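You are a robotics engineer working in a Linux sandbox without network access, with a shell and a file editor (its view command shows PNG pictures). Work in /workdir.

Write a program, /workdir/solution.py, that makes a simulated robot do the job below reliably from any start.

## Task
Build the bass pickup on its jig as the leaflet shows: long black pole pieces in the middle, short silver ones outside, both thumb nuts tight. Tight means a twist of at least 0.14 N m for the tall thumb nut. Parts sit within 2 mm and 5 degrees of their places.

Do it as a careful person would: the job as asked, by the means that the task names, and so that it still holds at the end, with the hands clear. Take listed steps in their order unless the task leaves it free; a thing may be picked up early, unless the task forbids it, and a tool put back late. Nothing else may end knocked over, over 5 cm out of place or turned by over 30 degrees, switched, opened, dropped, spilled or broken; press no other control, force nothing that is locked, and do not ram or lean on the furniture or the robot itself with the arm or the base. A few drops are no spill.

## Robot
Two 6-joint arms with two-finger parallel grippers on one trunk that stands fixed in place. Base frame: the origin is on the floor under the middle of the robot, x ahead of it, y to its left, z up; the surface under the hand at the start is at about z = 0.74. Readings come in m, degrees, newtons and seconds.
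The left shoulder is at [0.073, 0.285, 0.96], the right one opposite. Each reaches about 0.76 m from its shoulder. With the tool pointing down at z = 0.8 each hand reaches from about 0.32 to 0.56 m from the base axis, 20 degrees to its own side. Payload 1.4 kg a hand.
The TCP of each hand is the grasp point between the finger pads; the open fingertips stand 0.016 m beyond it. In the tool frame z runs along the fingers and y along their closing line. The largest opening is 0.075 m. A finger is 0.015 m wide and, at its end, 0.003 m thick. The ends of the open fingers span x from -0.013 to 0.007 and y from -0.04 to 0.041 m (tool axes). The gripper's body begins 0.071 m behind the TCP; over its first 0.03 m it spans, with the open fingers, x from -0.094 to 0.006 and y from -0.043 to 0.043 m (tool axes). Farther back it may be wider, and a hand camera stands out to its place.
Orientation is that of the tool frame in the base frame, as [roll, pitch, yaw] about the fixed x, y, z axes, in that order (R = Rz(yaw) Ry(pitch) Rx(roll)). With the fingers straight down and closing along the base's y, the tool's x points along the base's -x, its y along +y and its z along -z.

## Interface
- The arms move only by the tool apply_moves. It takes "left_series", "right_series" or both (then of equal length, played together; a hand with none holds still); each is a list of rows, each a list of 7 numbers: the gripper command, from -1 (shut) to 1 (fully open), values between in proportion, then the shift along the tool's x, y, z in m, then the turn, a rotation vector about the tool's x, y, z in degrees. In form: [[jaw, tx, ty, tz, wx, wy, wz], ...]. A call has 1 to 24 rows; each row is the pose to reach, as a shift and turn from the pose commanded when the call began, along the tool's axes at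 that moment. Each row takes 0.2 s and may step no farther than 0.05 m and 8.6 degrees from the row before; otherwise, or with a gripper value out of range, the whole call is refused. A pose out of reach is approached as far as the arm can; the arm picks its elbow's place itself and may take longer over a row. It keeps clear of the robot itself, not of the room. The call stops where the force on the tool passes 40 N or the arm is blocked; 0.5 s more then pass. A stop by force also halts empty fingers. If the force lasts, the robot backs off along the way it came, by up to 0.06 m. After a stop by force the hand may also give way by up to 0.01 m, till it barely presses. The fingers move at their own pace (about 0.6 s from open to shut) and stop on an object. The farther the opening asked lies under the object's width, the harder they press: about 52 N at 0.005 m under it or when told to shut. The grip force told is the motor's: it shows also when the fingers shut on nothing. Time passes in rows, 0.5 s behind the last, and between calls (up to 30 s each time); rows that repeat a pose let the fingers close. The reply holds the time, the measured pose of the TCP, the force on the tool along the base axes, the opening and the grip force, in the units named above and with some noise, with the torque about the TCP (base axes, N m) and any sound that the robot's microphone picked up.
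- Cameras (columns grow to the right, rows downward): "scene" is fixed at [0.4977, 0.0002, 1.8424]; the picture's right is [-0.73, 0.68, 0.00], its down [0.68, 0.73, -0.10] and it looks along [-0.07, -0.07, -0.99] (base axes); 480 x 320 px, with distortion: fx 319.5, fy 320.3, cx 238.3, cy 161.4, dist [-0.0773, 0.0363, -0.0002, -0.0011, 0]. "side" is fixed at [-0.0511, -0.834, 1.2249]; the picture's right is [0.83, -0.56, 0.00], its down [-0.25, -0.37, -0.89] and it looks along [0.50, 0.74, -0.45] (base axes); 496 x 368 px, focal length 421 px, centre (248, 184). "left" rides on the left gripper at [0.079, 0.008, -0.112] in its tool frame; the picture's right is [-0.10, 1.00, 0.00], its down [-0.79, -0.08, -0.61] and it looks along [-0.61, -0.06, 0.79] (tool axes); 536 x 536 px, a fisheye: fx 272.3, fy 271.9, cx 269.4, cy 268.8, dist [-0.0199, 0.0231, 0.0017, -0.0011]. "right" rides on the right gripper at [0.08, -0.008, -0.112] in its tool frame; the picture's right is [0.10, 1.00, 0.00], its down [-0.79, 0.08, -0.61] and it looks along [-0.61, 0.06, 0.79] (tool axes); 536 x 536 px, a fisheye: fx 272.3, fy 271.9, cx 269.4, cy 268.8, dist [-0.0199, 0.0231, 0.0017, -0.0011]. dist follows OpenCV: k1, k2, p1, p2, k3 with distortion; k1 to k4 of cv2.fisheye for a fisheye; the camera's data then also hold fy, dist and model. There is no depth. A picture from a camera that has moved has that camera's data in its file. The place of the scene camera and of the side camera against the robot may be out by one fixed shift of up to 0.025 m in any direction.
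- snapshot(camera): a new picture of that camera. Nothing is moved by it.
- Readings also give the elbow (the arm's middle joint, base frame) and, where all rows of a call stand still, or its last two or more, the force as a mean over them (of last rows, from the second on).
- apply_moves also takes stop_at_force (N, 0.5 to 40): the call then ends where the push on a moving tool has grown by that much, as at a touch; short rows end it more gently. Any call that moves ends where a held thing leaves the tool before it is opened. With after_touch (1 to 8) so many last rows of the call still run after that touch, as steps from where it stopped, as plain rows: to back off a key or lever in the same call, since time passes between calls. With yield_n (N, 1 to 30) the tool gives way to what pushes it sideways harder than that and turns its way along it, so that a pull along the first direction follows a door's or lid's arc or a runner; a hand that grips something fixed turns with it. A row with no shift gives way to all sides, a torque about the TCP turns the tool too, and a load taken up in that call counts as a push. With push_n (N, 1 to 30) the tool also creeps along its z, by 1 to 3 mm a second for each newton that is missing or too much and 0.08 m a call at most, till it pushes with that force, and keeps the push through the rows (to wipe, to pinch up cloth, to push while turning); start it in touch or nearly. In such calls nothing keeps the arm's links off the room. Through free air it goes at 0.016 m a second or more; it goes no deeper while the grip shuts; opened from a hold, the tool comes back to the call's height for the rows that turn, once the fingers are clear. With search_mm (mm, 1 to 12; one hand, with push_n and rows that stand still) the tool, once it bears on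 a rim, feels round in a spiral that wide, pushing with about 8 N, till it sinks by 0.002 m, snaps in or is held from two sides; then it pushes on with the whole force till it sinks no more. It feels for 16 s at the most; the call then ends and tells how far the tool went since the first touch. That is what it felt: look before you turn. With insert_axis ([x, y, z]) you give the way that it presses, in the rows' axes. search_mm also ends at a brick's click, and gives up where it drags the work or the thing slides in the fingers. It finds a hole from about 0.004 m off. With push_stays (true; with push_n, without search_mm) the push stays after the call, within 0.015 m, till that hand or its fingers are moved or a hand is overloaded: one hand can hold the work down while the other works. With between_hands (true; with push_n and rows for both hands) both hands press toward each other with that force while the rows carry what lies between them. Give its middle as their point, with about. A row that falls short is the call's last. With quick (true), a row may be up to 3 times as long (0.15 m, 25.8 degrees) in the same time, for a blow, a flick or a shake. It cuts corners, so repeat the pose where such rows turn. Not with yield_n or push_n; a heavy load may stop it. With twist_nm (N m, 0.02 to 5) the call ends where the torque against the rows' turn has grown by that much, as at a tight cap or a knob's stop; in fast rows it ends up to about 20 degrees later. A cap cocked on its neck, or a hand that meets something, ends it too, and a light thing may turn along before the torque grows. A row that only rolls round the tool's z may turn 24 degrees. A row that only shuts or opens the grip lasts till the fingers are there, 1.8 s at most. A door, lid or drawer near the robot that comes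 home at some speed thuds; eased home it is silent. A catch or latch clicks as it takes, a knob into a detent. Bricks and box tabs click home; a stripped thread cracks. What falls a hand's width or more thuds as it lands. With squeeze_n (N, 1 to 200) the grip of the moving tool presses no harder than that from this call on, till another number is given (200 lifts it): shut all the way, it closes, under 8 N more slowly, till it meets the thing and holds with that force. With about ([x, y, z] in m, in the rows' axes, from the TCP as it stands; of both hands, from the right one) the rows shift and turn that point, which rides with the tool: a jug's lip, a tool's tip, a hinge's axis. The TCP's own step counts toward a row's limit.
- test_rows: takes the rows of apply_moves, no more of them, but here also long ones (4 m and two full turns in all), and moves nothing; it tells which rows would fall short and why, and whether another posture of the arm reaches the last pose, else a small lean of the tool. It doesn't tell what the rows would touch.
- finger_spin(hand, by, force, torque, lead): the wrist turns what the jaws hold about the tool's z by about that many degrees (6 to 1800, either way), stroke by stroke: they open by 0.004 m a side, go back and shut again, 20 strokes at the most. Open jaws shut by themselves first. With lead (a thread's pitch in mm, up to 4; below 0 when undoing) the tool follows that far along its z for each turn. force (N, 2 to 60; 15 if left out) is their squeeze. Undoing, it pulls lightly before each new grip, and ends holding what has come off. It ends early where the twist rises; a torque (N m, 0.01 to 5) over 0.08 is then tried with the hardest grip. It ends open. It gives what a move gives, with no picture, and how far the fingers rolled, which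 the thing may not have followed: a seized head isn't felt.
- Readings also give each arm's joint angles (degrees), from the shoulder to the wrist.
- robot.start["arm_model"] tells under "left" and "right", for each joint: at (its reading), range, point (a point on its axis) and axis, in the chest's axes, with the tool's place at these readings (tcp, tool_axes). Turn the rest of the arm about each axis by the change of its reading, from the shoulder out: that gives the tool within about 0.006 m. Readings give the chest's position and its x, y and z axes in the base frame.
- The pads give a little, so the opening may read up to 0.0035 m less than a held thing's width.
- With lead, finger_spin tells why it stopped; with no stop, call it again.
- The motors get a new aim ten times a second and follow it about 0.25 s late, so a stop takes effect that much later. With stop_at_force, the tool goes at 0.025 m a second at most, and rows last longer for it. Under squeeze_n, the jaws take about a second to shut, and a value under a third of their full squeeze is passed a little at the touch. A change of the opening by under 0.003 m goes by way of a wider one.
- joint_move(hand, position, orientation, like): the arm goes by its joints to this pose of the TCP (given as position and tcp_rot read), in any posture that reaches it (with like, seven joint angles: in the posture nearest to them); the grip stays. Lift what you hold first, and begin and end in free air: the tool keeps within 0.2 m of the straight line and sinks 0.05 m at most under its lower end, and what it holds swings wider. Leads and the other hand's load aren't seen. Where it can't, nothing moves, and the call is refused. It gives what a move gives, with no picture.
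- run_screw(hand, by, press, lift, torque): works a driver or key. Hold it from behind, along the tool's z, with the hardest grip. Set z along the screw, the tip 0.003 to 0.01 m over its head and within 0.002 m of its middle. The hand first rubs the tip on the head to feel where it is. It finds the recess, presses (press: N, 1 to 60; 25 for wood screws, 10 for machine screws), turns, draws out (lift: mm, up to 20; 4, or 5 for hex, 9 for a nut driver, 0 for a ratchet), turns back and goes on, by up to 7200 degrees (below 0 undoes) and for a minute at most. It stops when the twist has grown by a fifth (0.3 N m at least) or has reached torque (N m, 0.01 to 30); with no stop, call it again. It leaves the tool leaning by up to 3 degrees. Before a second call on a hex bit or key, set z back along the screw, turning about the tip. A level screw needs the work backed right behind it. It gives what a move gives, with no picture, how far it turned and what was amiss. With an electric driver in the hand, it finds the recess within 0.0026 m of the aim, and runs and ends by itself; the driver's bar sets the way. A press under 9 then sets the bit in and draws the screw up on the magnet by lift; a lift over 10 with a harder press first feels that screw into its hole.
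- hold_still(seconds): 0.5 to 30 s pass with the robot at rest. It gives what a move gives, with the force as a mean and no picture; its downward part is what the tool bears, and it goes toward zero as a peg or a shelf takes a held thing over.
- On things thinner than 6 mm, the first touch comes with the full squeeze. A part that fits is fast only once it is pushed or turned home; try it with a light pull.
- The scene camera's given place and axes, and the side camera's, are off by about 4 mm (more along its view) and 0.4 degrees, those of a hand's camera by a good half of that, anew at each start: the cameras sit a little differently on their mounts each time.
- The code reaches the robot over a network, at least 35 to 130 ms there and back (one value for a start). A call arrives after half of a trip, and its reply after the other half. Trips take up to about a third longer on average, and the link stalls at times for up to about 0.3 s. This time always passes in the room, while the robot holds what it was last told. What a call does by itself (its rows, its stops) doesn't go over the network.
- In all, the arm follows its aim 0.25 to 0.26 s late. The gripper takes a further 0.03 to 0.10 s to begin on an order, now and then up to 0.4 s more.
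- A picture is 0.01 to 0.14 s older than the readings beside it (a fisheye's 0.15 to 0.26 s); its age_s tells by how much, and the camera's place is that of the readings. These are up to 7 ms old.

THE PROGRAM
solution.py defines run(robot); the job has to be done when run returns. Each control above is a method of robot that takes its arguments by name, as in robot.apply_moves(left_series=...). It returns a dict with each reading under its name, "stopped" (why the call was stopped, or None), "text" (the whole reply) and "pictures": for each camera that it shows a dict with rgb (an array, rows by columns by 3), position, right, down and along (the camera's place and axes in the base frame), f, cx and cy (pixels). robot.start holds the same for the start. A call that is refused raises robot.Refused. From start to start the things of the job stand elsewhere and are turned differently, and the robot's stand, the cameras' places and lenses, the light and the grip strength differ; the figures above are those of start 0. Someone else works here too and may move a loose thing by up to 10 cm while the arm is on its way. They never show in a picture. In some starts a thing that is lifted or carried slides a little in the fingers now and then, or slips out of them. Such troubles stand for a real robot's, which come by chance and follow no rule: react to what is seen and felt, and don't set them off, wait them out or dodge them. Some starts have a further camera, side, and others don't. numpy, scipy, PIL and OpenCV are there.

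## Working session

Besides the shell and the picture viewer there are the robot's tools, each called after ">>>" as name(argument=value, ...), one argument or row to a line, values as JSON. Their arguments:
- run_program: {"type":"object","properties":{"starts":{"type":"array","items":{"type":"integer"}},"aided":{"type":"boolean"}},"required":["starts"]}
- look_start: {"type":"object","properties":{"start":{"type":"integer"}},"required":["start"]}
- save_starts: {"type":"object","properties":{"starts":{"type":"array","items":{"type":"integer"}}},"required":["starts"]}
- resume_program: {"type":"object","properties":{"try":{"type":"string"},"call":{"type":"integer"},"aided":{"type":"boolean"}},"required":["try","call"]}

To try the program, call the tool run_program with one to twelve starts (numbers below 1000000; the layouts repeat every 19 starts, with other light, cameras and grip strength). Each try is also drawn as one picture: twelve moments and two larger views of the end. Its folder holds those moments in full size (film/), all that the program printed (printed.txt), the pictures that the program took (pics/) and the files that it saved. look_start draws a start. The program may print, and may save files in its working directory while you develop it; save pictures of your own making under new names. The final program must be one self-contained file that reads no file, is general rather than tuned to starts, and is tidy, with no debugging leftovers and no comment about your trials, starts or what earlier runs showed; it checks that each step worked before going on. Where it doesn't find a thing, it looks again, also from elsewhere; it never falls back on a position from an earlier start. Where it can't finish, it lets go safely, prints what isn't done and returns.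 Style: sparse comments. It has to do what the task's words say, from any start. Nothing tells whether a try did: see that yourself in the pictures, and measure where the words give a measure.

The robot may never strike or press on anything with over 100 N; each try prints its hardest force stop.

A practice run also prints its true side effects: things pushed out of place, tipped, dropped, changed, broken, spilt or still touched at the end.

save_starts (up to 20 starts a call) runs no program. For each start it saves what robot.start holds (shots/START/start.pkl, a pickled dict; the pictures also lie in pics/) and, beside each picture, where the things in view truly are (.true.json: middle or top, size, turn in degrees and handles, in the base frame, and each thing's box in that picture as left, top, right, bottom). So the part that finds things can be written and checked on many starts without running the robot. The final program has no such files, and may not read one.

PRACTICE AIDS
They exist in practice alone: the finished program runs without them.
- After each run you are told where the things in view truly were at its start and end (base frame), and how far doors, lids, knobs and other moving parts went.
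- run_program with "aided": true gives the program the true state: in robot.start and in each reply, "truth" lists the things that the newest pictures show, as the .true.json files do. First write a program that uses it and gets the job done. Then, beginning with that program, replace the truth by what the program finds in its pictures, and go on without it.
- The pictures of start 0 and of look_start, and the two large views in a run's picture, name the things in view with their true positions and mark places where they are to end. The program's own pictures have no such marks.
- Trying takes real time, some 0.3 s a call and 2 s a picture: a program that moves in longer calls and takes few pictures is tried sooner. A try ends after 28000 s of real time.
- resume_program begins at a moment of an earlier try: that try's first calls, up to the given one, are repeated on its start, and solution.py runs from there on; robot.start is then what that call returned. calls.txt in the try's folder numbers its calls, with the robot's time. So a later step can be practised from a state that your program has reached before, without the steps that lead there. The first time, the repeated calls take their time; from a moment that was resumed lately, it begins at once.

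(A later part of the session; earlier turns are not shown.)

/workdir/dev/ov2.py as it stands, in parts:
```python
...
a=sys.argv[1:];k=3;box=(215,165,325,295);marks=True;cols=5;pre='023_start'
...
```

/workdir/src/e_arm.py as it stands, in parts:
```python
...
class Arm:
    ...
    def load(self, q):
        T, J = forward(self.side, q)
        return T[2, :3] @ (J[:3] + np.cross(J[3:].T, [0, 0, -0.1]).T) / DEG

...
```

View /workdir/runs/029_start205/film.png

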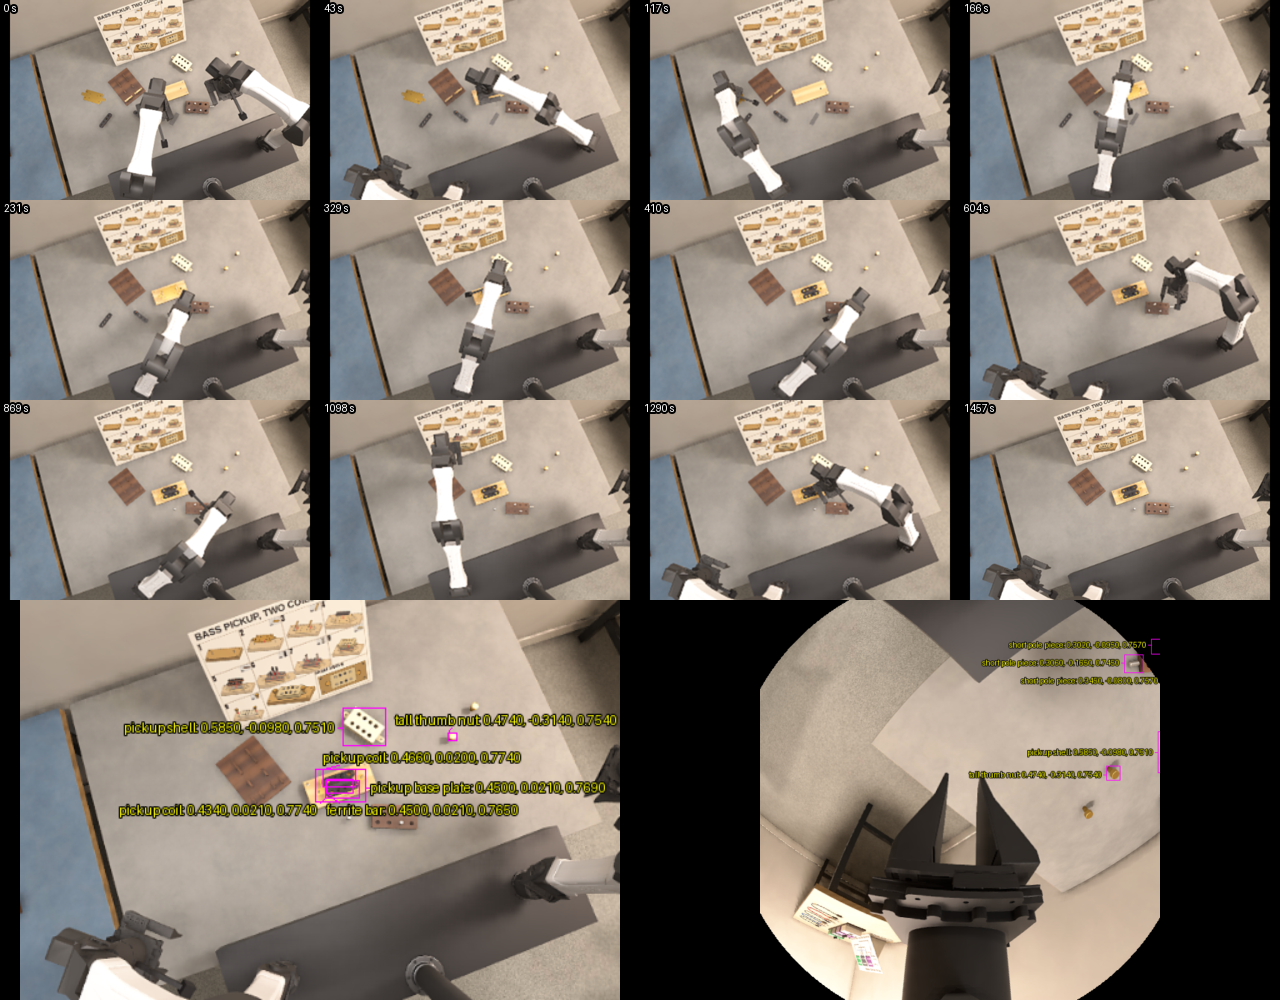

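View /workdir/runs/029_start201/film.png

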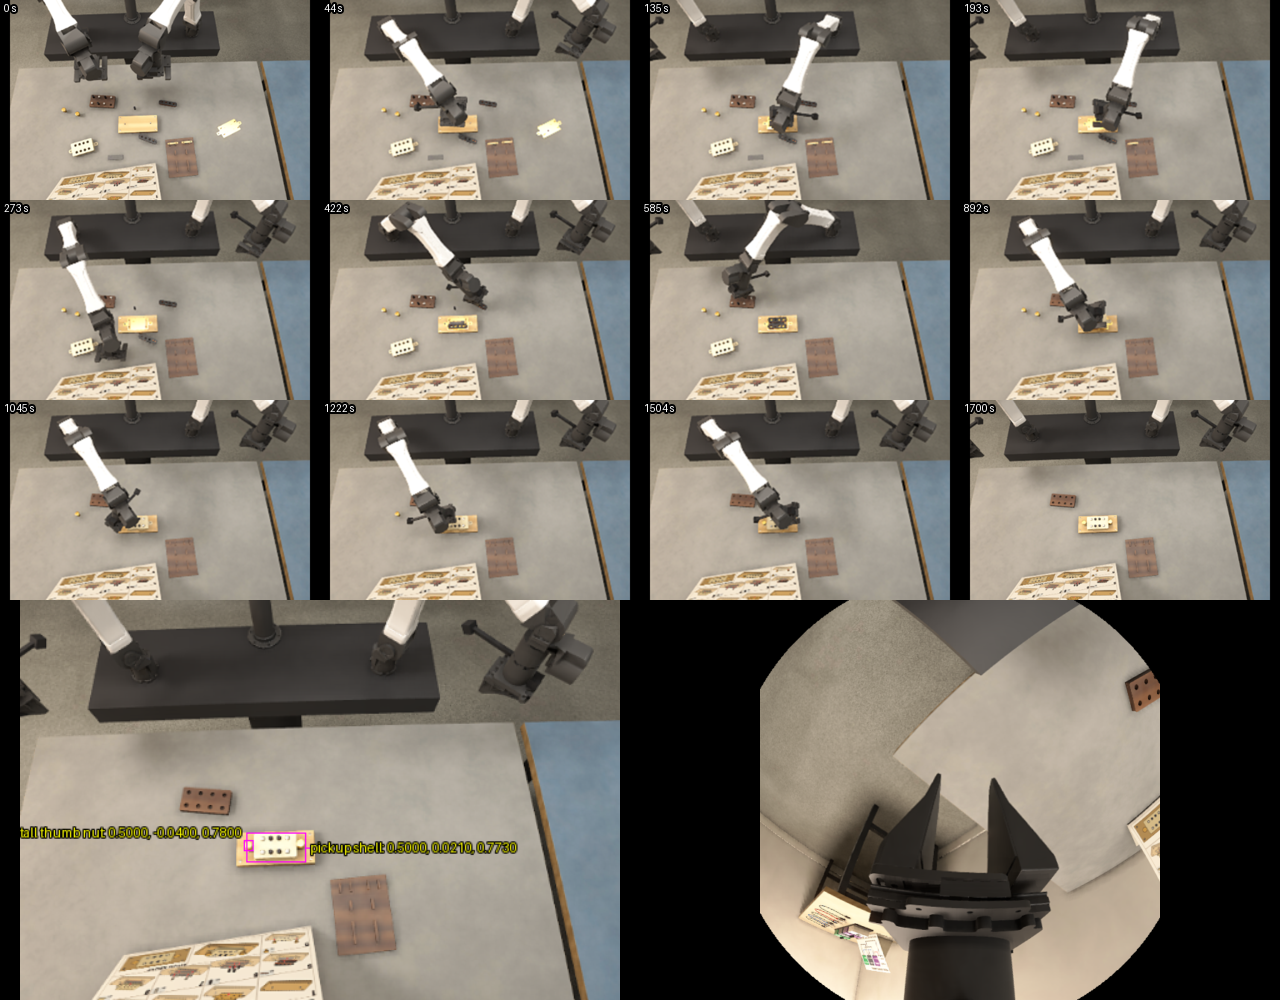

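```bash
cd /workdir; wc -l runs/029_start205/calls.txt; head -5 runs/029_start205/calls.txt | cut -c1-300; ls runs/027_start115 runs/024_start95; grep -h "centre" runs/027_start*/dbg.txt | head -80
```

```text
700 runs/029_start205/calls.txt
1 4.0 s apply_moves
2 7.4 s apply_moves
3 11.3 s apply_moves
4 11.3 s snapshot
5 15.0 s apply_moves
runs/024_start95:
calls.txt
ck
dbg.txt
film.png
layout.pkl
moves.txt
ov
printed.txt
solution.py

runs/027_start115:
calls.txt
ck
dbg.txt
film.png
layout.pkl
moves.txt
ov
printed.txt
solution.py
 149 centre 0.6 -1.19
 153 centre 0.6 -0.81
 157 centre 0.62 -1.06
 161 centre 0.62 -0.94
 196 centre 0.49 -1.27
 200 centre 0.51 -1.14
 204 centre 0.54 -0.89
 168 centre 0.58 -1.68
 172 centre 0.55 -1.58
 176 centre 0.57 -1.28
 182 centre 0.54 -1.18
 160 centre 0.62 -1.42
 166 centre 0.61 -1.22
 172 centre 0.55 -0.04
 177 centre 0.61 -1.27
 183 centre 0.51 -0.8
 187 centre 0.61 -1.02
 192 centre 0.64 -0.77
 195 centre 0.56 -0.77
 199 centre 0.56 -0.67
 183 centre 0.66 -1.58
 187 centre 0.55 0.34
 222 centre 0.59 0.69
 228 centre 0.56 0.04
 163 centre 0.67 -1.19
 167 centre 0.65 -1.4
 173 centre 0.63 -1.23
 179 centre 0.66 -0.92
 178 centre 0.59 -1.53
 184 centre 0.6 -1.39
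 190 centre 0.52 0.03
 173 centre 0.67 -1.32
 179 centre 0.67 -1.33
 185 centre 0.57 -0.09
 168 centre 0.64 -0.73
 173 centre 0.68 -0.72
```

```bash
cd /workdir; awk '$2>340 && $2<640 {printf "%s%s ", ($4=="snapshot"?"S":($4=="joint_move"?"\nJ" $1 "@" $2:"m")), ($4=="apply_moves"? sprintf("%.1f",$2-p):"")} {p=$2}' runs/029_start205/calls.txt; echo; grep -h "plugged" runs/027_start*/dbg.txt | awk '{print $NF}' | sort -n | tr '\n' ' '; echo; grep -h "pressed" runs/027_start*/dbg.txt | awk '{print $NF}' | sort -n | tr '\n' ' '
```

```text
m2.3 m1.6 S m2.9 
J233@346.5 S m2.1 S m2.0 S m1.7 S m2.2 S m2.5 S m1.9 m1.6 S m2.5 m1.7 m4.3 
J251@370.2 S m1.9 S m1.8 S m1.4 S m2.2 m1.6 S m2.4 
J263@382.3 S m2.3 S m2.1 S m2.1 m1.2 S m2.1 S m1.8 m1.5 S m2.4 m1.6 m3.0 
J280@403.4 S m1.8 S m2.1 S m1.4 S m1.4 m1.2 S m1.7 m1.2 m1.3 S m2.0 m1.6 S m3.0 
J299@423.0 S m2.1 S m2.1 S m2.3 S m2.3 S m1.8 m1.6 S m2.6 m1.6 m3.1 
J315@443.4 S m2.0 S m1.8 S m1.3 S m2.0 m1.8 S m2.6 
J327@455.9 S m2.0 S m2.0 S m2.2 S m2.9 S m1.8 m1.5 S m3.5 S m2.4 S m25.6 S m5.8 m0.9 m4.1 S m22.1 m5.2 
J352@539.3 S m2.1 S m1.4 m1.5 S m1.4 m1.1 m1.2 S m1.6 S m1.3 S m1.4 m1.7 m1.2 m1.8 m1.6 m5.9 m3.6 S m3.2 S m17.0 S m3.3 S m12.1 S m3.2 S m10.6 S m3.1 S 
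-0.09 -0.02 0.04 0.04 0.04 0.05 0.05 0.07 0.08 0.09 0.09 0.1 0.11 0.12 0.12 0.13 0.15 0.16 0.17 0.17 0.17 0.18 0.19 0.19 0.19 0.19 0.2 0.2 0.22 0.22 0.22 0.24 0.25 0.26 0.26 0.27 0.27 0.28 0.3 0.3 0.3 0.3 0.31 0.31 0.31 0.31 0.31 0.32 0.32 0.33 0.33 0.33 0.33 0.34 0.34 0.35 0.35 0.35 0.35 0.35 0.35 0.36 0.36 0.36 0.36 0.36 0.37 0.37 0.38 0.38 0.38 0.39 0.39 0.4 0.41 0.43 0.45 0.46 0.46 0.47 0.48 0.48 0.48 0.49 0.49 0.5 0.55 0.56 0.56 0.56 0.59 0.6 0.6 0.61 0.65 0.66 
-2.64 -0.98 -0.2 0.04 0.14 0.21 0.52 0.55 0.56 0.64 0.71 0.75 0.84 0.86 0.89 0.91 0.94 0.95 0.96 0.97 0.98 0.99 0.99 0.99 1.04 1.04 1.05 1.06 1.06 1.07 1.09 1.09 1.11 1.11 1.12 1.13 1.14 1.17 1.17 1.18 1.19 1.2 1.2 1.2 1.21 1.22 1.22 1.23 1.26 1.27 1.27 1.29 1.32 1.32 1.34 1.36 1.37 1.4 1.4 1.4 1.4 1.4 1.4 1.41 1.42 1.43 1.44 1.44 1.44 1.46 1.47 1.47 1.5 1.52 1.55 1.55 1.56 1.56 1.57 1.59 1.6 1.6 1.63 1.63 1.64 1.64 1.66 1.67 1.68 1.68 1.68 1.7 1.74 1.76 1.76 1.82 1.85 1.86 1.87 1.87 1.89 1.91 1.95 1.95 1.96 1.97 1.99 1.99 2.02 2.06 2.14 2.22 2.23 2.28 2.31 
```

```bash
cd /workdir; sed -n 95,209p src/b_shape.py; cat dev/aid.py; cat dev/x4.py dev/x8.py dev/mk.sh dev/mk_final.sh
```

```text
                    keep = np.ones(len(xy), bool)
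                    for other in slabs:
                        if other is not slab and other.z0 < z - up * 1e-5 < other.z1:
                            keep &= other.distance(xy + n * 1e-4, holes=False) > 0
                    one = np.ones(len(xy))
                    rows.append(np.c_[xy, z * one, n, 0 * one, up * one][keep])
        self.rims = np.vstack(rows)

    def edges(self, eye):
        """Points, tangents and outward directions of the edges that show from the eye."""
        p, n, up = self.rims[:, :3], self.rims[:, 3:6], self.rims[:, 6]
        facing = (((eye - p) * n).sum(1) > 0) | ((eye[2] - p[:, 2]) * up > 0)
        rows = [np.c_[p, np.cross(UP, n), n + np.outer(up, UP)][facing]]
        for slab in self.slabs:
            count = int((slab.z1 - slab.z0) / self.step * 1.5)
            if count > 1 and slab.flanked:
                z = slab.z0 + (np.arange(count) + 0.5) / count * (slab.z1 - slab.z0)
                for xy, out in slab.flanks(eye):
                    row = np.tile(np.r_[xy, 0, UP, out, 0], (count, 1))
                    row[:, 2] = z
                    rows.append(row)
        rows = np.vstack(rows)
        rows = rows[~self.blocks(rows[:, :3] + rows[:, 6:9] * 0.12 * MM, eye)]
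        return rows[:, :3], rows[:, 3:6], rows[:, 6:9]

    def blocks(self, points, eye, grow=0.0):
        hidden = np.zeros(len(points), bool)
        for slab in self.slabs:
            hidden |= slab.blocks(points, eye, grow)
        return hidden

    def clearance(self, points):
        """How far the points are from the part, if they come down from above."""
        xy, z = points[..., :2], points[..., 2]
        above = np.min([np.maximum(s.distance(xy, holes=False), z - s.z1) for s in self.slabs], 0)
        return np.maximum(above, min(s.z0 for s in self.slabs) - 3 * MM - z)


class Jaws:
    """The fingers and the gripper's body in the tool frame, as the hand's camera sees them."""
    middle, radius = np.zeros(3), 1.0

    def __init__(self, width):
        inner, tip, kink, corner = (6.5, 0, 15.2), (6.5, 2.8, 15.2), (6.5, 7.45, -11.45), (6.45, 20.2, -42)
        heel, back = (-10.84, -0.33, 8), (-54.9, 2.78, -40)
        waist = [kink, (6.5, 0, -11.45), (-22, 0, -11.45), (-15, 7.45, -11.45)]
        blocks = [waist + [inner, tip, heel, (-1, 0, 15.2), (-1, 1.5, 15.2)],
                  waist + [corner, back, (6.5, 4, -56), (6.5, 27, -56), (-60, 0, -56), (-60, 20, -56)]]
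        lines = [(tip, kink, 0.1, 0.9, 16), (kink, corner, 0.08, 0.85, 24), (inner, tip, 0.3, 0.7, 3),
                 (heel, back, 0.1, 0.8, 30)]
        self.hulls = [ConvexHull(np.array(list(itertools.product((-94, 6), (-47, 47), (-56, -200)))) * MM).equations]
        rows = []
        for side in (1, -1):
            def put(p):
                return (np.array(p, float) * MM + [0, width / 2, 0]) * [1, side, 1]
            for a, b, start, end, count in lines:
                a, b = put(a), put(b)
                points = a + np.outer(np.linspace(start, end, count), b - a)
                rows.append(np.c_[points, np.tile(unit(b - a), (count, 1))])
            self.hulls += [ConvexHull(put(block)).equations for block in blocks]
        self.rows = np.vstack(rows)

    def edges(self, eye):
        return self.rows[:, :3], self.rows[:, 3:], np.zeros((len(self.rows), 3))

    def blocks(self, points, eye, grow=0.0):
        hidden = np.zeros(len(points), bool)
        for planes in self.hulls:
            a, b = points @ planes[:, :3].T + planes[:, 3] - grow, planes[:, :3] @ eye + planes[:, 3] - grow
            t = a / np.where(np.abs(a - b) < 1e-12, 1e-12, a - b)
            hidden |= np.where(a > 0, np.where(b > 0, 2, t), 0).max(1) < np.where(b > 0, t, 1).min(1)
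        return hidden


# ---------------------------------------------------------------- the parts

def bores(places, diameter):
    return [(*p, diameter) for p in places]


STUDS, PINS = mirrored(60, 0), mirrored(39.5, 16)
INNER, OUTER = mirrored(9.5, 16), mirrored(28.5, 16)
RACK_HOLES = mirrored(15, 17) + mirrored(45, 17)
COIL_HOLES = bores(mirrored(9.5, 0) + mirrored(28.5, 0), 10)
JIG_TOP, STUD_TOP, PLATE_TOP, PIN_TOP = 20.0, 34.8, 1.6, 19.0


def pole(length, body, end, chamfer):
    """The glossy flanks of the black ones mirror what is behind them, so these look thinner than they are."""
    return Shape([disc(body, 1, length - 1, rims=""), disc(end, chamfer, length - chamfer)], 1.0)


SHAPES = {
    "jig": Shape([Slab(184.1, 79.8, 0, 2, JIG_TOP)] + [disc(4.8, JIG_TOP, STUD_TOP, p) for p in STUDS]
                 + [disc(6.8, JIG_TOP, 21.1, p, rims="t") for p in mirrored(82, 29.8)], 2.0),
    "tray": Shape([Slab(130, 170.4, 0, 0, 5.4)]
                  + [Slab(4.7, 21.7, 0, 5.4, 14, (x, 63.6)) for x in (-45, -20, 20, 45)]
                  + [Slab(5.7, width, 0, 5.4, 14, (x, y)) for x in (-25, 25)
                     for y, width in ((20.6, 23.6), (-39.7, 49.8))], 2.5),
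    "rack": Shape([Slab(121.8, 61.9, 4, 5, 12.1, holes=bores(RACK_HOLES, 10.6), rims="t"),
                   Slab(121.8, 61.9, 0, 0, 5, rims="b")], 2.0),
    "leaflet": Shape([Slab(420, 281, 0, -60, 0, rims="t", flanked=False)], 6.0),
    "plate": Shape([Slab(98, 59, 4.2, 0, PLATE_TOP), Slab(137, 17.1, 6.1, 0, PLATE_TOP, holes=bores(STUDS, 5.5))]
                   + [disc(2.5, PLATE_TOP, PIN_TOP, p) for p in PINS]
                   + [Slab(6, 1.5, 0, PLATE_TOP, 4.8, p) for p in mirrored(19, 11.7)]),
    "spacer": Shape([Slab(48, 8, 0, 0, 5.9, holes=bores(mirrored(16, 0), 3.3))], 1.0),
    "bar": Shape([Slab(69, 20.8, 0, 0, 6)], 1.2),
    "coil": Shape([Slab(90, 20.7, 9.1, 11.4, 12.6, holes=COIL_HOLES + bores(mirrored(39.5, 0), 3.6), rims="t"),
                   Slab(88, 18.7, 9.1, 1.2, 11.4, holes=COIL_HOLES, rims=""), Slab(90, 20.7, 9.1, 0, 1.2, rims="b")]),
    "long pole": pole(28, 8.7, 8.5, 0.65),
    "short pole": pole(25, 9.45, 8.4, 0.4),
    "shell": Shape([Slab(98.1, 59.1, 4.2, 0, 21.5, holes=bores(INNER + OUTER, 10.4)),
                    Slab(137, 17.1, 6.2, 0, 3, holes=bores(STUDS, 5.5))]),
    "nut": Shape([disc(11.5, 0, 19), disc(20, 19, 28.5)], 1.2),
}


# ================================================================ development harness
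import os, pickle, time, io, traceback
np.set_printoptions(precision=2, suppress=True, linewidth=170)
CALLS = [0]; T0 = time.time(); LAST = {}; NPIC = [0]; RECORD = [False]; QUIET = [False]; LIMIT = [6, 4200]
def trace(*a):
    with open('dbg.txt', 'a') as f:
        print('%4d' % CALLS[0], *[round(float(x), 2) if isinstance(x, float) else x for x in a], file=f)
Arm.__repr__ = lambda s: s.name
Grip.__repr__ = lambda g: '<%s w%.0f@%d p%.0f y%.0f o%.0f c%.1f>' % (g.arm.name, g.hold.style.width, g.hold.style.at[0], np.arcsin(-g.hold.G[2, 0]) / DEG, yaw_of(g.like), g.opening * 1e3, g.cost)
Thing.__repr__ = lambda t: '%s(%.0f,%.0f,%.1f,%.0f,%.1f)' % (t.kind, *(t.T[:2, 3] * 1e3), (t.T[2, 3] - TABLE) * 1e3, yaw_of(t.T), tilt_of(t.T))
class Spy:
    def __init__(s, robot): s.r = robot; s.start = robot.start; s.Refused = robot.Refused
    def __getattr__(s, name):
        if name.startswith('__'): raise AttributeError(name)
        f = getattr(s.r, name)
        def call(**k):
            if time.time() - T0 > LIMIT[1]: raise SystemError('too long')
            r = f(**k); CALLS[0] += 1
            if RECORD[0]: os.makedirs('rec', exist_ok=True); pickle.dump((name, r), open('rec/%04d.pkl' % CALLS[0], 'wb'))
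            if name == 'snapshot':
                flush(); LAST['truth'] = r.get('truth'); LAST['cam'] = k['camera']; LAST['call'] = CALLS[0]
            else:
                LAST['reply'] = r
                ex = [l for l in r['text'].split('\n') if not l.startswith(('left_', 'right_', 'chest', 'time_s', 'left joints', 'right joints'))]
                if ex or r['stopped']: trace('  !', name, r['stopped'], ex)
            return r
        return call
DRAW = []
def flush():
    if not DRAW: return
    os.makedirs('ov', exist_ok=True)
    view = DRAW[0][0]
    pickle.dump(([(kind, view.lens(apply(m.pose, m.outline.p)).astype(np.float32), getattr(m.outline, 'weight', np.zeros(len(m.outline.p))).astype(np.float16), m.quality) for _, kind, m in DRAW],
                 cv2.imencode('.jpg', view.rgb.astype(np.uint8), [1, 95])[1]), open('ov/%04d.pkl' % LAST.get('call', 0), 'wb'))
    trace('   see', LAST.get('call'), LAST.get('cam')[0], ' '.join(LAST.pop('notes', [])))
    DRAW.clear()
_refine = Outline.refine
def refine(s, *a):
    r = _refine(s, *a); s.weight = r[2]; return r
Outline.refine = refine
_match, _observe = World.match, World.observe
def match(s, view, thing, *a, **k):
    r = _match(s, view, thing, *a, **k); LAST.setdefault('m', []).append(r); return r
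def observe(s, view, thing, *a, **k):
    LAST['m'] = []; q = _observe(s, view, thing, *a, **k)
    if LAST['m'] and not QUIET[0]:
        i = int(np.argmin([abs(m[2].quality - q) for m in LAST['m']])); seen, _, m = LAST['m'][i]
        d = untwist(inv(seen.T) @ m.pose) / UNITS
        DRAW.append((view, thing.kind, m)); LAST.setdefault('notes', []).append('%s%s:%.2f(%.1f,%.1f)' % (thing.kind.replace(' ', ''), '*' * i, q, norm(d[:3]), norm(d[3:])))
    return q
World.match, World.observe = match, observe
_trace = trace
def trace(*a):
    if DRAW and a[0] != '   see': flush()
    _trace(*a)
    if a[0] == 'MISHAP':
        LIMIT[0] -= 1
        if LIMIT[0] < 0: raise SystemError('too many mishaps')
class Pick(pickle.Pickler):
    def persistent_id(s, o):
        if isinstance(o, Spy): return ('robot',)
        if isinstance(o, type) and globals().get(o.__name__) is o: return ('g', o.__name__)
        if isinstance(o, Shape): return ('shape', [k for k, v in SHAPES.items() if v is o][0])
        if isinstance(o, Seat): return ('seat', [i for i, x in enumerate(SEATS) if x is o][0])
        if isinstance(o, View): return ('none',)
def checkpoint(*state):
    os.makedirs('ck', exist_ok=True)
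    for a in state[0].arms: a.reply = {k: v for k, v in a.reply.items() if k not in ('pictures', 'truth', 'arm_model')}
    with open('ck/%04d.pkl' % CALLS[0], 'wb') as f: Pick(f).dump(state)
    trace('checkpoint')
def restore(robot, run, call):
    class U(pickle.Unpickler):
        def persistent_load(s, p): return {'robot': lambda: robot, 'g': lambda: globals()[p[1]], 'shape': lambda: SHAPES[p[1]], 'seat': lambda: SEATS[p[1]], 'none': lambda: None}[p[0]]()
    CALLS[0] = call
    return U(open('/workdir/runs/%s/ck/%04d.pkl' % (run, call), 'rb')).load()
KINDS = {'pickup base plate': 'plate', 'ferrite bar': 'bar', 'maple spacer': 'spacer', 'pickup coil': 'coil', 'short pole piece': 'short pole', 'long pole piece': 'long pole',
         'pickup shell': 'shell', 'tall thumb nut': 'nut', 'pickup parts board': 'tray', 'pole piece rack': 'rack'}
_search_at = Bench.search_at
def search_at(s, point, kind):
    q = QUIET[0]; trace('search_at', point, kind); QUIET[0] = True; _search_at(s, point, kind); QUIET[0] = q
Bench.search_at = search_at
def logline(*v):
    with open('moves.txt', 'a') as f: print(*['%.3f' % x if not isinstance(x, str) else x for x in np.hstack(v[1:]).tolist()], v[0], file=f)
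_nudge, _go = Arm.nudge, Arm.go
def nudge(s, change):
    q, d, b = s.q.copy(), s.drag(np.sign(change), s.extra), s.error[12:18].copy(); _nudge(s, change)
    logline('nudge', CALLS[0], s.side, bool(s.held), q, s.sent - q, d, s.q - q, change)
def go(s, *frames, **k):
    q = s.q.copy(); goals = [s.angles(T) for T in frames]; last = goals[-1] - (goals[-2] if len(goals) > 1 else q); d = s.drag(np.sign(last) * (np.abs(last) > .3))
    _go(s, *frames, **k); logline('go', CALLS[0], s.side, k.get('speed', 1), q, s.sent - q, d, s.q - q, last)
_line = Arm.line
def line(s, T, *a, **k):
    q = s.q.copy(); last = s.angles(T) - q; d = s.drag(np.sign(last) * (np.abs(last) > .3))
    _line(s, T, *a, **k); logline('go', CALLS[0], s.side, 0.5, q, s.sent - q, d, s.q - q, last)
Arm.nudge, Arm.go, Arm.line = nudge, go, line
def start_number(): return int(os.getcwd().split('start')[-1].split('_')[0])
def keep_layout(job):
    if 'fake' not in os.getcwd(): pickle.dump([(t.kind, t.T) for t in job.world.things], open('layout.pkl', 'wb'))
def guarded(f):
    def run(robot):
        try: f(Spy(robot))
        except Exception: trace(traceback.format_exc()); print(traceback.format_exc()[-600:])
        flush(); trace('cpu', time.process_time(), 'real', time.time() - T0)
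    return run
Hold.__new__.__defaults__ = (0,)
_fill, _survey = Job.fill, Job.survey
def fill(job, seat):
    i = [k for k, x in enumerate(SEATS) if x is seat][0]; checkpoint(job, i); _fill(job, seat); trace('DONE', i, seat.kind, round(job.arms[0].reply['time_s']), round(time.time() - T0))
def survey(job):
    QUIET[0] = True; (fake_survey if 'fake_survey' in globals() else _survey)(job); QUIET[0] = False; trace('surveyed', job.world.things); keep_layout(job)
Job.fill, Job.survey = fill, survey
LIMIT[:] = 12, 9000
run = guarded(run)
def main(robot):
    job, i = restore(robot, RUN, CK)
    CALLS[0] = AT
    for arm in job.arms:
        arm.take(robot.start); arm.held = None
    for arm in job.arms: arm.aim_anew()
    for nut in job.loose('nut'): job.lose(nut, np.array(POINT))
    job.fill(SEATS[-1]); job.leave()
RUN, CK, AT, POINT = '027_start130', 785, 800, (0.39, -0.38, 0.8)
LIMIT[:] = 10, 3000
run = guarded(main)
#!/bin/bash
cd /workdir; cat src/*.py dev/aid.py dev/$1 > solution.py; python3 -m py_compile solution.py
#!/bin/bash
cd /workdir; cat src/*.py | grep -vE '^ *trace\(' > solution.py; python3 -m py_compile solution.py; grep -n "trace" solution.py; python3 -m pyflakes solution.py 2>/dev/null; wc solution.py
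```

```bash
cd /workdir; for s in 115 119 122; do echo == $s; a=$(grep -m1 centre runs/027_start$s/dbg.txt | awk '{print $1}'); awk -v a=$a '$1>=a-12 && $1<=a+26' runs/027_start$s/dbg.txt | cut -c1-170; awk -v a=$a '$1>=a && $1<=a+24 {printf "%d %s change", $1, $NF; for(i=28;i<=33;i++) printf " %.2f",$i; printf " moved"; for(i=22;i<=27;i++) printf " %.2f",$i; print ""}' runs/027_start$s/moves.txt; done; grep -n '"bar"' src/f_plan.py; sed -n 1,60p src/f_plan.py
```

```text
== 115
 140    see 137 l bar:0.70(0.3,0.1)
 142    see 140 l jig:0.58(1.4,0.1) plate:0.64(0.2,0.0) spacer:0.56(1.1,0.0) spacer:0.80(0.1,0.1) bar:0.52(0.1,0.1)
 142    see 142 l jig:0.56(1.1,0.1) plate:0.52(0.2,0.1) spacer:0.41(0.3,0.0) spacer:0.67(0.3,0.0) bar:0.64(0.2,0.0)
 142 aim [-1.94 -2.02  4.19 -0.6   0.56  0.35] [ 6.37  7.52  0.13  0.85 -0.91 -0.59]
 144    see 144 l jig:0.57(0.4,0.1) plate:0.54(0.2,0.0) spacer:0.57(0.4,0.0) spacer:0.76(0.1,0.0) bar:0.70(0.1,0.1)
 144 aim [ 1.17  1.57  3.89  0.61 -0.2  -0.31] [-0.71 -0.72  0.25 -0.19 -0.05  0.51]
 146    see 146 l jig:0.54(0.3,0.0) plate:0.46(0.1,0.1) spacer:0.52(0.9,0.0) spacer:0.64(0.3,0.0) bar:0.51(0.0,0.0)
 146 tap [-0.63 -0.55 -3.63 -0.14  0.19 -0.23] True
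 147 lowered [ 0.88  0.62  0.24  0.03 -0.08  0.08]
 149    see 149 l jig:0.55(0.5,0.2) plate:0.46(0.4,0.0) spacer:0.36(0.2,0.0) spacer:0.59(0.7,0.0) bar:0.60(1.3,0.2)
 149 centre 0.6 -1.19
 153    see 153 l jig:0.54(0.4,0.1) plate:0.47(0.4,0.1) spacer:0.50(0.1,0.0) spacer:0.52(0.2,0.0) bar:0.60(0.8,0.3)
 153 centre 0.6 -0.81
 157    see 157 l jig:0.54(1.1,0.2) plate:0.48(0.4,0.0) spacer:0.53(0.1,0.0) spacer:0.60(0.6,0.0) bar:0.62(1.1,0.2)
 157 centre 0.62 -1.06
 161    see 161 l jig:0.56(0.4,0.1) plate:0.50(0.3,0.0) spacer:0.48(0.1,0.0) spacer:0.59(0.4,0.0) bar:0.62(1.0,0.2)
 161 centre 0.62 -0.94
 163    see 163 l jig:0.58(0.8,0.0) plate:0.56(0.4,0.1) spacer:0.51(0.2,0.0) spacer:0.66(0.1,0.0) bar:0.65(0.7,0.1) bar:0.79(1.5,0.5)
 163 sits bar [0.65 0.79] [ 0.82 -0.38 -1.42] [ 0.89 -0.31 -0.81]
 163    see 163 l bar:0.64(0.7,0.1)
 163 DONE 3 bar 251 594
 163 checkpoint
 164 way coil(529,327,0.3,132,0.1) <left w21@0 p25 y180 o35 c0.3> <left w21@0 p25 y180 o35 c1.0> False
 169    see 167 l coil:0.68(1.0,0.1)
 172    see 169 l coil:0.66(1.3,0.2)
 174    see 172 l coil:0.65(0.8,0.1)
 174    see 174 l coil:0.66(2.0,0.2)
 174 grasp [-1.56  1.22  0.14 -0.16 -0.06  0.38]
 175 width 19.7
151 nudge change 0.00 0.00 0.00 -0.15 -0.27 0.00 moved 0.02 0.00 -0.01 -0.14 -0.32 0.04
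155 nudge change 0.00 0.00 0.00 -0.10 -0.18 0.00 moved 0.04 -0.01 -0.01 -0.07 -0.29 0.03
159 nudge change 0.00 0.00 0.00 -0.14 -0.23 0.00 moved 0.00 -0.01 -0.05 0.01 -0.19 -0.03
162 go change -0.12 -3.33 -1.57 4.96 0.09 -0.00 moved -0.03 -3.13 -1.97 5.03 0.03 0.01
164 go change -0.08 -2.79 -2.44 5.25 0.06 0.01 moved -0.06 -2.78 -2.23 5.07 -0.02 -0.09
165 go change -0.00 2.48 3.26 -5.74 -0.00 -0.00 moved -39.09 0.30 0.88 8.27 13.53 -2.22
168 go change -0.05 4.04 2.08 -5.61 0.36 -0.14 moved 0.01 4.15 2.20 -5.37 0.38 -0.01
170 nudge change -0.16 0.00 0.00 -0.55 0.00 -0.23 moved -0.30 -0.05 0.03 -0.62 0.03 -0.36
171 go change 0.24 1.80 0.67 -2.37 -0.06 0.25 moved 0.18 1.79 0.91 -2.39 0.06 0.08
173 nudge change 0.19 0.37 0.00 -0.48 0.00 0.00 moved 0.27 0.39 0.02 -0.56 -0.08 -0.03
== 119
 157    see 157 r jig:0.59(0.2,0.0) plate:0.53(0.2,0.0) spacer:0.51(0.1,0.0) spacer:0.53(0.3,0.0) bar:0.50(0.0,0.0)
 157 aim [ 2.05 -1.16  4.61 -0.34 -0.9   0.07] [-2.24 -1.06 -0.05 -0.14  0.65 -0.12]
 159    see 159 r jig:0.59(0.7,0.2) plate:0.53(0.2,0.0) spacer:0.56(0.1,0.0) spacer:0.00(0.0,0.0) bar:0.52(0.0,0.0)
 159 aim [-0.4  -2.3   4.1  -0.52 -0.25 -0.63] [ 2.96  1.86  0.17  0.06 -0.04  1.05]
 161    see 161 r jig:0.58(0.4,0.1) plate:0.51(0.1,0.0) spacer:0.53(0.1,0.0) spacer:0.57(0.4,0.0) bar:0.51(0.0,0.0)
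 161 aim [-0.16 -0.92  4.02 -0.46 -0.3   0.27] [ 2.39 -1.14  0.2   0.01  0.03 -0.44]
 163    see 163 r jig:0.60(0.3,0.1) plate:0.54(0.2,0.0) spacer:0.59(0.2,0.0) spacer:0.00(0.0,0.0) bar:0.50(0.0,0.0)
 163 aim [ 0.95 -1.94  4.12 -0.57 -0.57 -0.21] [-0.04  1.06  0.16  0.1   0.32  0.36]
 165    see 165 r jig:0.56(0.6,0.1) plate:0.51(0.3,0.0) spacer:0.24(0.3,0.0) spacer:0.70(0.0,0.0) bar:0.50(0.0,0.0)
 165 tap [-0.63  0.57 -4.17  0.22 -0.04 -0.25] True
 166 lowered [-0.68  0.36 -0.69  0.23 -0.09 -0.28]
 168    see 168 r jig:0.56(0.4,0.1) plate:0.53(0.3,0.0) spacer:0.33(0.4,0.0) spacer:0.55(0.3,0.0) bar:0.58(1.7,0.3)
 168 centre 0.58 -1.68
 172    see 172 r jig:0.55(0.2,0.1) plate:0.51(0.3,0.0) spacer:0.24(0.4,0.0) spacer:0.59(0.2,0.0) bar:0.55(1.7,0.1)
 172 centre 0.55 -1.58
 176    see 176 r jig:0.57(0.4,0.1) plate:0.54(0.2,0.0) spacer:0.40(0.4,0.0) spacer:0.53(0.2,0.0) bar:0.57(1.4,0.1)
 176 centre 0.57 -1.28
 182    see 182 r jig:0.55(0.5,0.1) plate:0.56(0.1,0.0) spacer:0.41(0.3,0.0) spacer:0.51(0.2,0.0) bar:0.54(1.2,0.2)
 182 centre 0.54 -1.18
 189    see 189 r jig:0.62(0.5,0.1) plate:0.52(0.1,0.1) spacer:0.52(0.5,0.0) spacer:0.63(0.3,0.0) bar:0.54(0.2,0.3) bar:0.72(1.7,2.4)
 189 sits bar [0.54 0.72] [ 1.04 -0.09 -2.82] [1.5  0.39 0.2 ]
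 189    see 189 r bar:0.53(0.3,0.3)
 189 DONE 3 bar 182 663
 189 checkpoint
 190 way coil(294,346,0.2,105,0.1) <left w21@0 p25 y0 o35 c0.3> <left w21@0 p25 y180 o35 c1.0> False
170 nudge change 0.00 0.00 0.00 -0.18 -0.37 0.00 moved 0.02 -0.01 0.03 -0.16 -0.40 -0.10
174 nudge change 0.00 0.00 0.00 -0.17 -0.35 0.00 moved 0.02 0.02 -0.02 -0.20 -0.40 0.01
178 nudge change 0.00 0.00 0.00 -0.14 -0.28 0.00 moved 0.04 -0.03 0.04 -0.03 -0.11 -0.02
179 nudge change 0.00 0.00 0.00 -0.19 0.00 0.25 moved -0.07 0.01 0.03 -0.08 0.01 0.31
180 nudge change 0.00 0.00 0.00 -0.13 -0.07 0.00 moved -0.05 -0.04 -0.00 -0.14 0.07 0.01
184 nudge change 0.00 0.00 0.00 -0.13 -0.26 0.00 moved -0.06 0.01 -0.01 0.02 -0.09 -0.04
185 nudge change 0.00 0.00 0.00 -0.13 -0.21 0.00 moved -0.05 -0.01 0.01 -0.02 0.04 0.03
186 nudge change 0.00 0.00 0.00 -0.12 -0.37 0.00 moved -0.10 0.01 0.02 0.02 -0.13 -0.10
188 go change 0.16 -3.10 -2.11 5.28 0.08 0.06 moved 0.08 -2.99 -2.12 4.97 0.11 0.01
190 go change 0.11 -2.54 -2.92 5.55 0.05 0.00 moved 0.09 -2.44 -3.18 5.63 -0.01 -0.05
191 go change 0.00 0.00 0.00 0.00 0.00 0.00 moved -88.86 -36.72 24.80 26.61 22.38 47.18
192 go change -0.00 4.65 3.56 -8.20 0.00 -0.00 moved 49.69 3.32 30.49 -28.15 23.06 105.69
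== 122
 166    see 166 l jig:0.46(1.5,0.2) plate:0.45(0.2,0.1) spacer:0.44(0.3,0.0) spacer:0.65(1.3,0.0) bar:0.57(0.0,0.0)
 166 tap [ 0.24  1.77  0.5  -0.08 -0.54 -0.06] False
 168    see 168 l jig:0.47(0.6,0.0) plate:0.46(0.2,0.1) spacer:0.46(0.4,0.0) spacer:0.64(1.2,0.0) bar:0.58(0.0,0.0)
 168 aim [ 0.25  1.82  0.57 -0.07 -0.58 -0.04] [-0.35 -3.66  1.64  0.1   0.62  0.07]
 170    see 170 l jig:0.48(0.5,0.1) plate:0.47(0.2,0.1) spacer:0.39(0.4,0.0) spacer:0.49(1.4,0.0) bar:0.64(0.0,0.0)
 170 aim [-0.46 -0.9   2.71 -0.83 -0.49  0.16] [ 1.98  3.8   0.75  0.9   0.41 -0.28]
 172    see 172 l jig:0.49(0.6,0.1) plate:0.47(0.2,0.1) spacer:0.38(0.5,0.0) spacer:0.61(0.9,0.0) bar:0.66(0.0,0.0)
 172 aim [ 0.2   1.5   3.2  -0.11 -0.69 -0.11] [ 0.67 -1.22  0.54  0.34  0.61  0.18]
 174    see 174 l jig:0.44(0.5,0.1) plate:0.47(0.1,0.0) spacer:0.50(0.5,0.0) spacer:0.20(0.7,0.0) bar:0.56(0.0,0.0)
 174 tap [-0.26 -0.38 -2.81 -0.66 -0.41 -0.17] True
 175 lowered [ 0.44  0.99  0.52 -0.03 -0.72 -0.18]
 177    see 177 l jig:0.43(0.2,0.1) plate:0.39(0.2,0.1) spacer:0.44(0.2,0.0) spacer:0.21(0.0,0.0) bar:0.61(1.3,0.2)
 177 centre 0.61 -1.27
 183    see 183 l jig:0.42(0.2,0.1) plate:0.32(0.3,0.0) spacer:0.38(0.0,0.0) spacer:0.32(0.1,0.0) bar:0.51(0.8,0.3)
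 183 centre 0.51 -0.8
 187    see 187 l jig:0.43(0.6,0.1) plate:0.35(0.3,0.0) spacer:0.42(0.1,0.0) spacer:0.36(0.1,0.0) bar:0.61(1.0,0.6)
 187 centre 0.61 -1.02
 192    see 192 l jig:0.43(0.5,0.0) plate:0.35(0.4,0.0) spacer:0.40(0.0,0.0) spacer:0.36(0.1,0.0) bar:0.64(0.8,0.7)
 192 centre 0.64 -0.77
 194    see 194 l jig:0.50(0.7,0.1) plate:0.49(0.3,0.0) spacer:0.49(0.8,0.1) spacer:0.45(1.2,0.0) bar:0.62(0.3,0.5) bar:0.74(1.7,1.3)
 194 sits bar [0.62 0.74] [ 1.28 -0.44 -1.49] [ 1.62  0.29 -0.05]
 194    see 194 l bar:0.59(0.5,0.5)
 194 DONE 3 bar 310 716
 194 checkpoint
 195 way coil(343,98,0.0,39,0.1) <left w21@0 p-30 y0 o35 c1.0> <left w21@0 p-30 y0 o35 c4.6> False
 200    see 198 l coil:0.50(2.3,0.2)
 202    see 200 l coil:0.46(0.7,0.1)
179 nudge change 0.00 0.00 0.00 -0.15 -0.30 0.00 moved -0.00 -0.12 0.30 -0.28 -0.31 0.04
180 nudge change 0.00 0.00 0.00 -0.20 0.00 0.00 moved -0.00 -0.03 -0.11 0.30 0.06 -0.03
181 nudge change 0.00 0.00 0.00 -0.32 0.00 0.00 moved 0.00 0.05 -0.10 -0.30 0.02 0.01
185 nudge change 0.00 0.00 0.00 -0.09 -0.19 0.00 moved -0.10 -0.00 -0.07 0.13 -0.33 -0.01
189 nudge change 0.00 0.00 0.00 -0.12 -0.25 0.00 moved -0.03 0.01 0.03 -0.17 -0.19 -0.11
190 nudge change 0.00 0.00 0.00 0.00 -0.18 0.00 moved 0.04 0.03 -0.09 0.07 0.01 -0.02
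193 go change -0.18 -2.43 -2.14 4.69 0.10 0.02 moved -0.15 -1.91 -2.67 5.13 -0.00 -0.05
195 go change -0.07 -1.66 -3.60 5.39 0.08 0.04 moved -0.09 -0.82 -4.41 5.80 -0.03 -0.02
196 go change 0.04 3.98 1.85 -5.85 -0.01 0.04 moved -7.67 -18.89 47.64 13.04 15.63 107.97
199 go change -0.13 4.76 0.46 -5.44 0.21 0.20 moved 0.08 4.69 0.76 -5.71 -0.02 0.23
201 go change -0.21 2.51 -0.31 -2.23 0.20 0.03 moved 0.04 2.62 -0.51 -2.42 0.01 -0.00
8:RAKED = ("spacer", "bar", "coil", "shell")
19:    "bar": [Style((0, 0), (0,), 21, 1, 0), Style((22, 0), (0, 180), 21, 1, ROUGH), Style((0, 0), (90,), 69, 1, 2)],


# ---------------------------------------------------------------- grips

FINGERTIPS = np.array([(x, 0, 15.5) for x in (6.5, -1)]) * MM
TRAVEL = 0.845
ROUND = ("long pole", "short pole", "nut")
RAKED = ("spacer", "bar", "coil", "shell")
ALL_ROUND = tuple(range(0, 360, 30))

# Where the fingers take a part, which ways they may close there, its width there, how high over its underside
# the fingertips stay, and how poor the grip is. A rough grip serves only to move the part on the table.
Style = collections.namedtuple("Style", "at yaws width tip cost upside_down", defaults=[False])
ROUGH = 1.5
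STYLES = {
    "plate": [Style((39.5, 0), (0, 180), 34.5, 5.5, 0)]
    + [Style((39.5, y), ALL_ROUND, 2.5, 6, ROUGH) for y in (16, -16)],
    "spacer": [Style((0, 0), (0,), 8, 0.8, 0), Style((0, 0), (90,), 48, 0.8, 1)],
    "bar": [Style((0, 0), (0,), 21, 1, 0), Style((22, 0), (0, 180), 21, 1, ROUGH), Style((0, 0), (90,), 69, 1, 2)],
    "coil": [Style((0, 0), (0,), 20.7, 1.5, 0), Style((26, 0), (0, 180), 20.7, 1.5, ROUGH),
             Style((0, 0), (0,), 20.7, 6, ROUGH)],
    "long pole": [Style((0, 0), (0,), 9.5, 16.5, 0)],
    "short pole": [Style((0, 0), (0,), 9.5, 14.5, 0)],
    "shell": [Style((0, 0), (0,), 59.1, 7, 0), Style((30, 0), (0, 180), 59.1, 4, ROUGH),
              Style((0, 0), (0,), 59.1, 13.5, ROUGH)],
    "nut": [Style((0, 0), (0,), 20, 20.5, 0), Style((0, 0), (0,), 11.5, 13, ROUGH, True)],
}
# The pitches of the hand at which its camera shows a held part well enough to seat it.
SEATING = {"long pole": (15, 40), "short pole": (15, 40), "nut": (-15, 35)}
Hold = collections.namedtuple("Hold", "style pad G cost")
Grip = collections.namedtuple("Grip", "cost arm hold like opening")
Way = collections.namedtuple("Way", "cost take put")


def cheapest(options, default=None):
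    return min(options, key=lambda option: option[0], default=default)


def holds(kind):
    """The ways to hold a part; G is the tool in the part's frame, pad is the point of the tool that pinches."""
    pad = np.array([0.5 if kind in ROUND or kind == "plate" else 2.5, 0, 12]) * MM
    low, high = SEATING.get(kind, (-30, 55))
    across = [-105, -90, -75, 75, 90, 105] * (kind in LYING)
    for style, pitch in itertools.product(STYLES[kind], [*range(-50, 66, 5), *across]):
        for yaw in style.yaws * (not style.upside_down or pitch not in across):
            R = downward(yaw, pitch)
            rise = ((pad - FINGERTIPS) @ R[2]).max()
            G = frame(np.array([*style.at, style.tip]) * MM + UP * rise - R @ pad, R)
            G = flipped(kind) @ G if style.upside_down else G
            yield Hold(style, pad, G, style.cost if low <= pitch <= high else max(style.cost, ROUGH))


def pitch_of(tools):
    return np.arcsin(np.clip(-tools[..., 2, 0], -1, 1)) / DEG


def likenesses(kind):
    """The turns after which a part looks the same."""
    turns = [place(yaw=yaw) for yaw in range(0, 360, 15 if kind in ROUND else 180)]
    return np.array(turns + [flipped(kind) @ T for T in turns if "pole" in kind or kind == "spacer"])
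```

```bash
cd /workdir/dev; cat ov2.py; cat > bz.py <<'E'
import pickle, sys, cv2, numpy as np
def tile(run, call, draw):
    items, jpg = pickle.load(open('/workdir/runs/%s/ov/%04d.pkl' % (run, call), 'rb'))
    im = cv2.imdecode(jpg, 1)[..., ::-1]
    p = [x for x in items if x[0] == 'bar'][0][1]
    c = (p.min(0) + p.max(0)) / 2; h = 75; s = 3
    M = np.array([[s, 0, -(c[0] - h) * s], [0, s, -(c[1] - h) * s]])
    t = cv2.warpAffine(im, M, (2 * h * s, 2 * h * s), flags=cv2.INTER_CUBIC)
    if draw:
        for k, p, w, q in items:
            if k in ('bar',):
                for x in p: cv2.circle(t, tuple(int(v) for v in M @ [*x, 1]), 1, (0, 255, 0), -1)
    cv2.putText(t, '%s %d' % (run, call), (5, 15), 0, .5, (0, 0, 255))
    return t
ts = [tile(a.split(':')[0], int(c), False) for a in sys.argv[1:] for c in a.split(':')[1].split(',')]
while len(ts) % 3: ts.append(ts[0] * 0)
cv2.imwrite('/workdir/v/bz.png', np.vstack([np.hstack(ts[i:i + 3]) for i in range(0, len(ts), 3)]))
E
python3 bz.py 027_start115:149,161,163 027_start119:168,182,189 027_start122:177,192,194
```

```text
# python3 ov2.py RUN:call,call RUN:call ... [-z zoom] [-b box] [-c cols] [-n]
import sys,pickle,glob,cv2,numpy as np,os
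from base import grid,save
a=sys.argv[1:];k=3;box=(215,165,325,295);marks=True;cols=5;pre='023_start'
while '-z' in a:i=a.index('-z');k=float(a[i+1]);del a[i:i+2]
while '-c' in a:i=a.index('-c');cols=int(a[i+1]);del a[i:i+2]
while '-r' in a:i=a.index('-r');pre=a[i+1]+'_start';del a[i:i+2]
while '-b' in a:i=a.index('-b');box=list(map(int,a[i+1].split(',')));del a[i:i+2]
if '-n' in a:a.remove('-n');marks=False
if os.path.exists('../v/a.png'): os.remove('../v/a.png')
ims=[]
for item in a:
  s,cs=item.split(':');run='/workdir/runs/'+pre+s
  calls=[int(l.split()[0]) for l in open(run+'/calls.txt') if 'snapshot' in l and l.split()[0].isdigit()]
  files=sorted([f for f in glob.glob(run+'/pics/*.png') if '/000_' not in f],key=lambda f:int(f.split('/')[-1].split('_')[0]));pm=dict(zip(calls,files))
  for c in cs.split(','):
    c=max(n for n in calls if n<=int(c));im=cv2.imread(pm[c])[...,::-1];f=f'{run}/ov/{c:04d}.pkl'
    L=pickle.load(open(f,'rb'))[0] if os.path.exists(f) else []
    x0,y0,x1,y1=box
    im=cv2.resize((255*(im[y0:y1,x0:x1]/255)**.7).astype(np.uint8),None,fx=k,fy=k,interpolation=cv2.INTER_CUBIC)
    for kind,p,w,q in L if marks else []:
        for (u,v),ww in zip(p,w): cv2.circle(im,(int(((u-x0+.5)*k-.5)*16),int(((v-y0+.5)*k-.5)*16)),9,(0,255,0) if ww>.3 else (255,0,0),-1,cv2.LINE_AA,4)
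    cv2.putText(im,f'{s}:{c} '+' '.join('%s%.2f'%(l[0][:2],l[3]) for l in L[-3:]),(4,14),0,.45,(255,255,0),1,cv2.LINE_AA);ims.append(im)
save('../v/a.png',grid(ims,min(cols,len(ims))))
```

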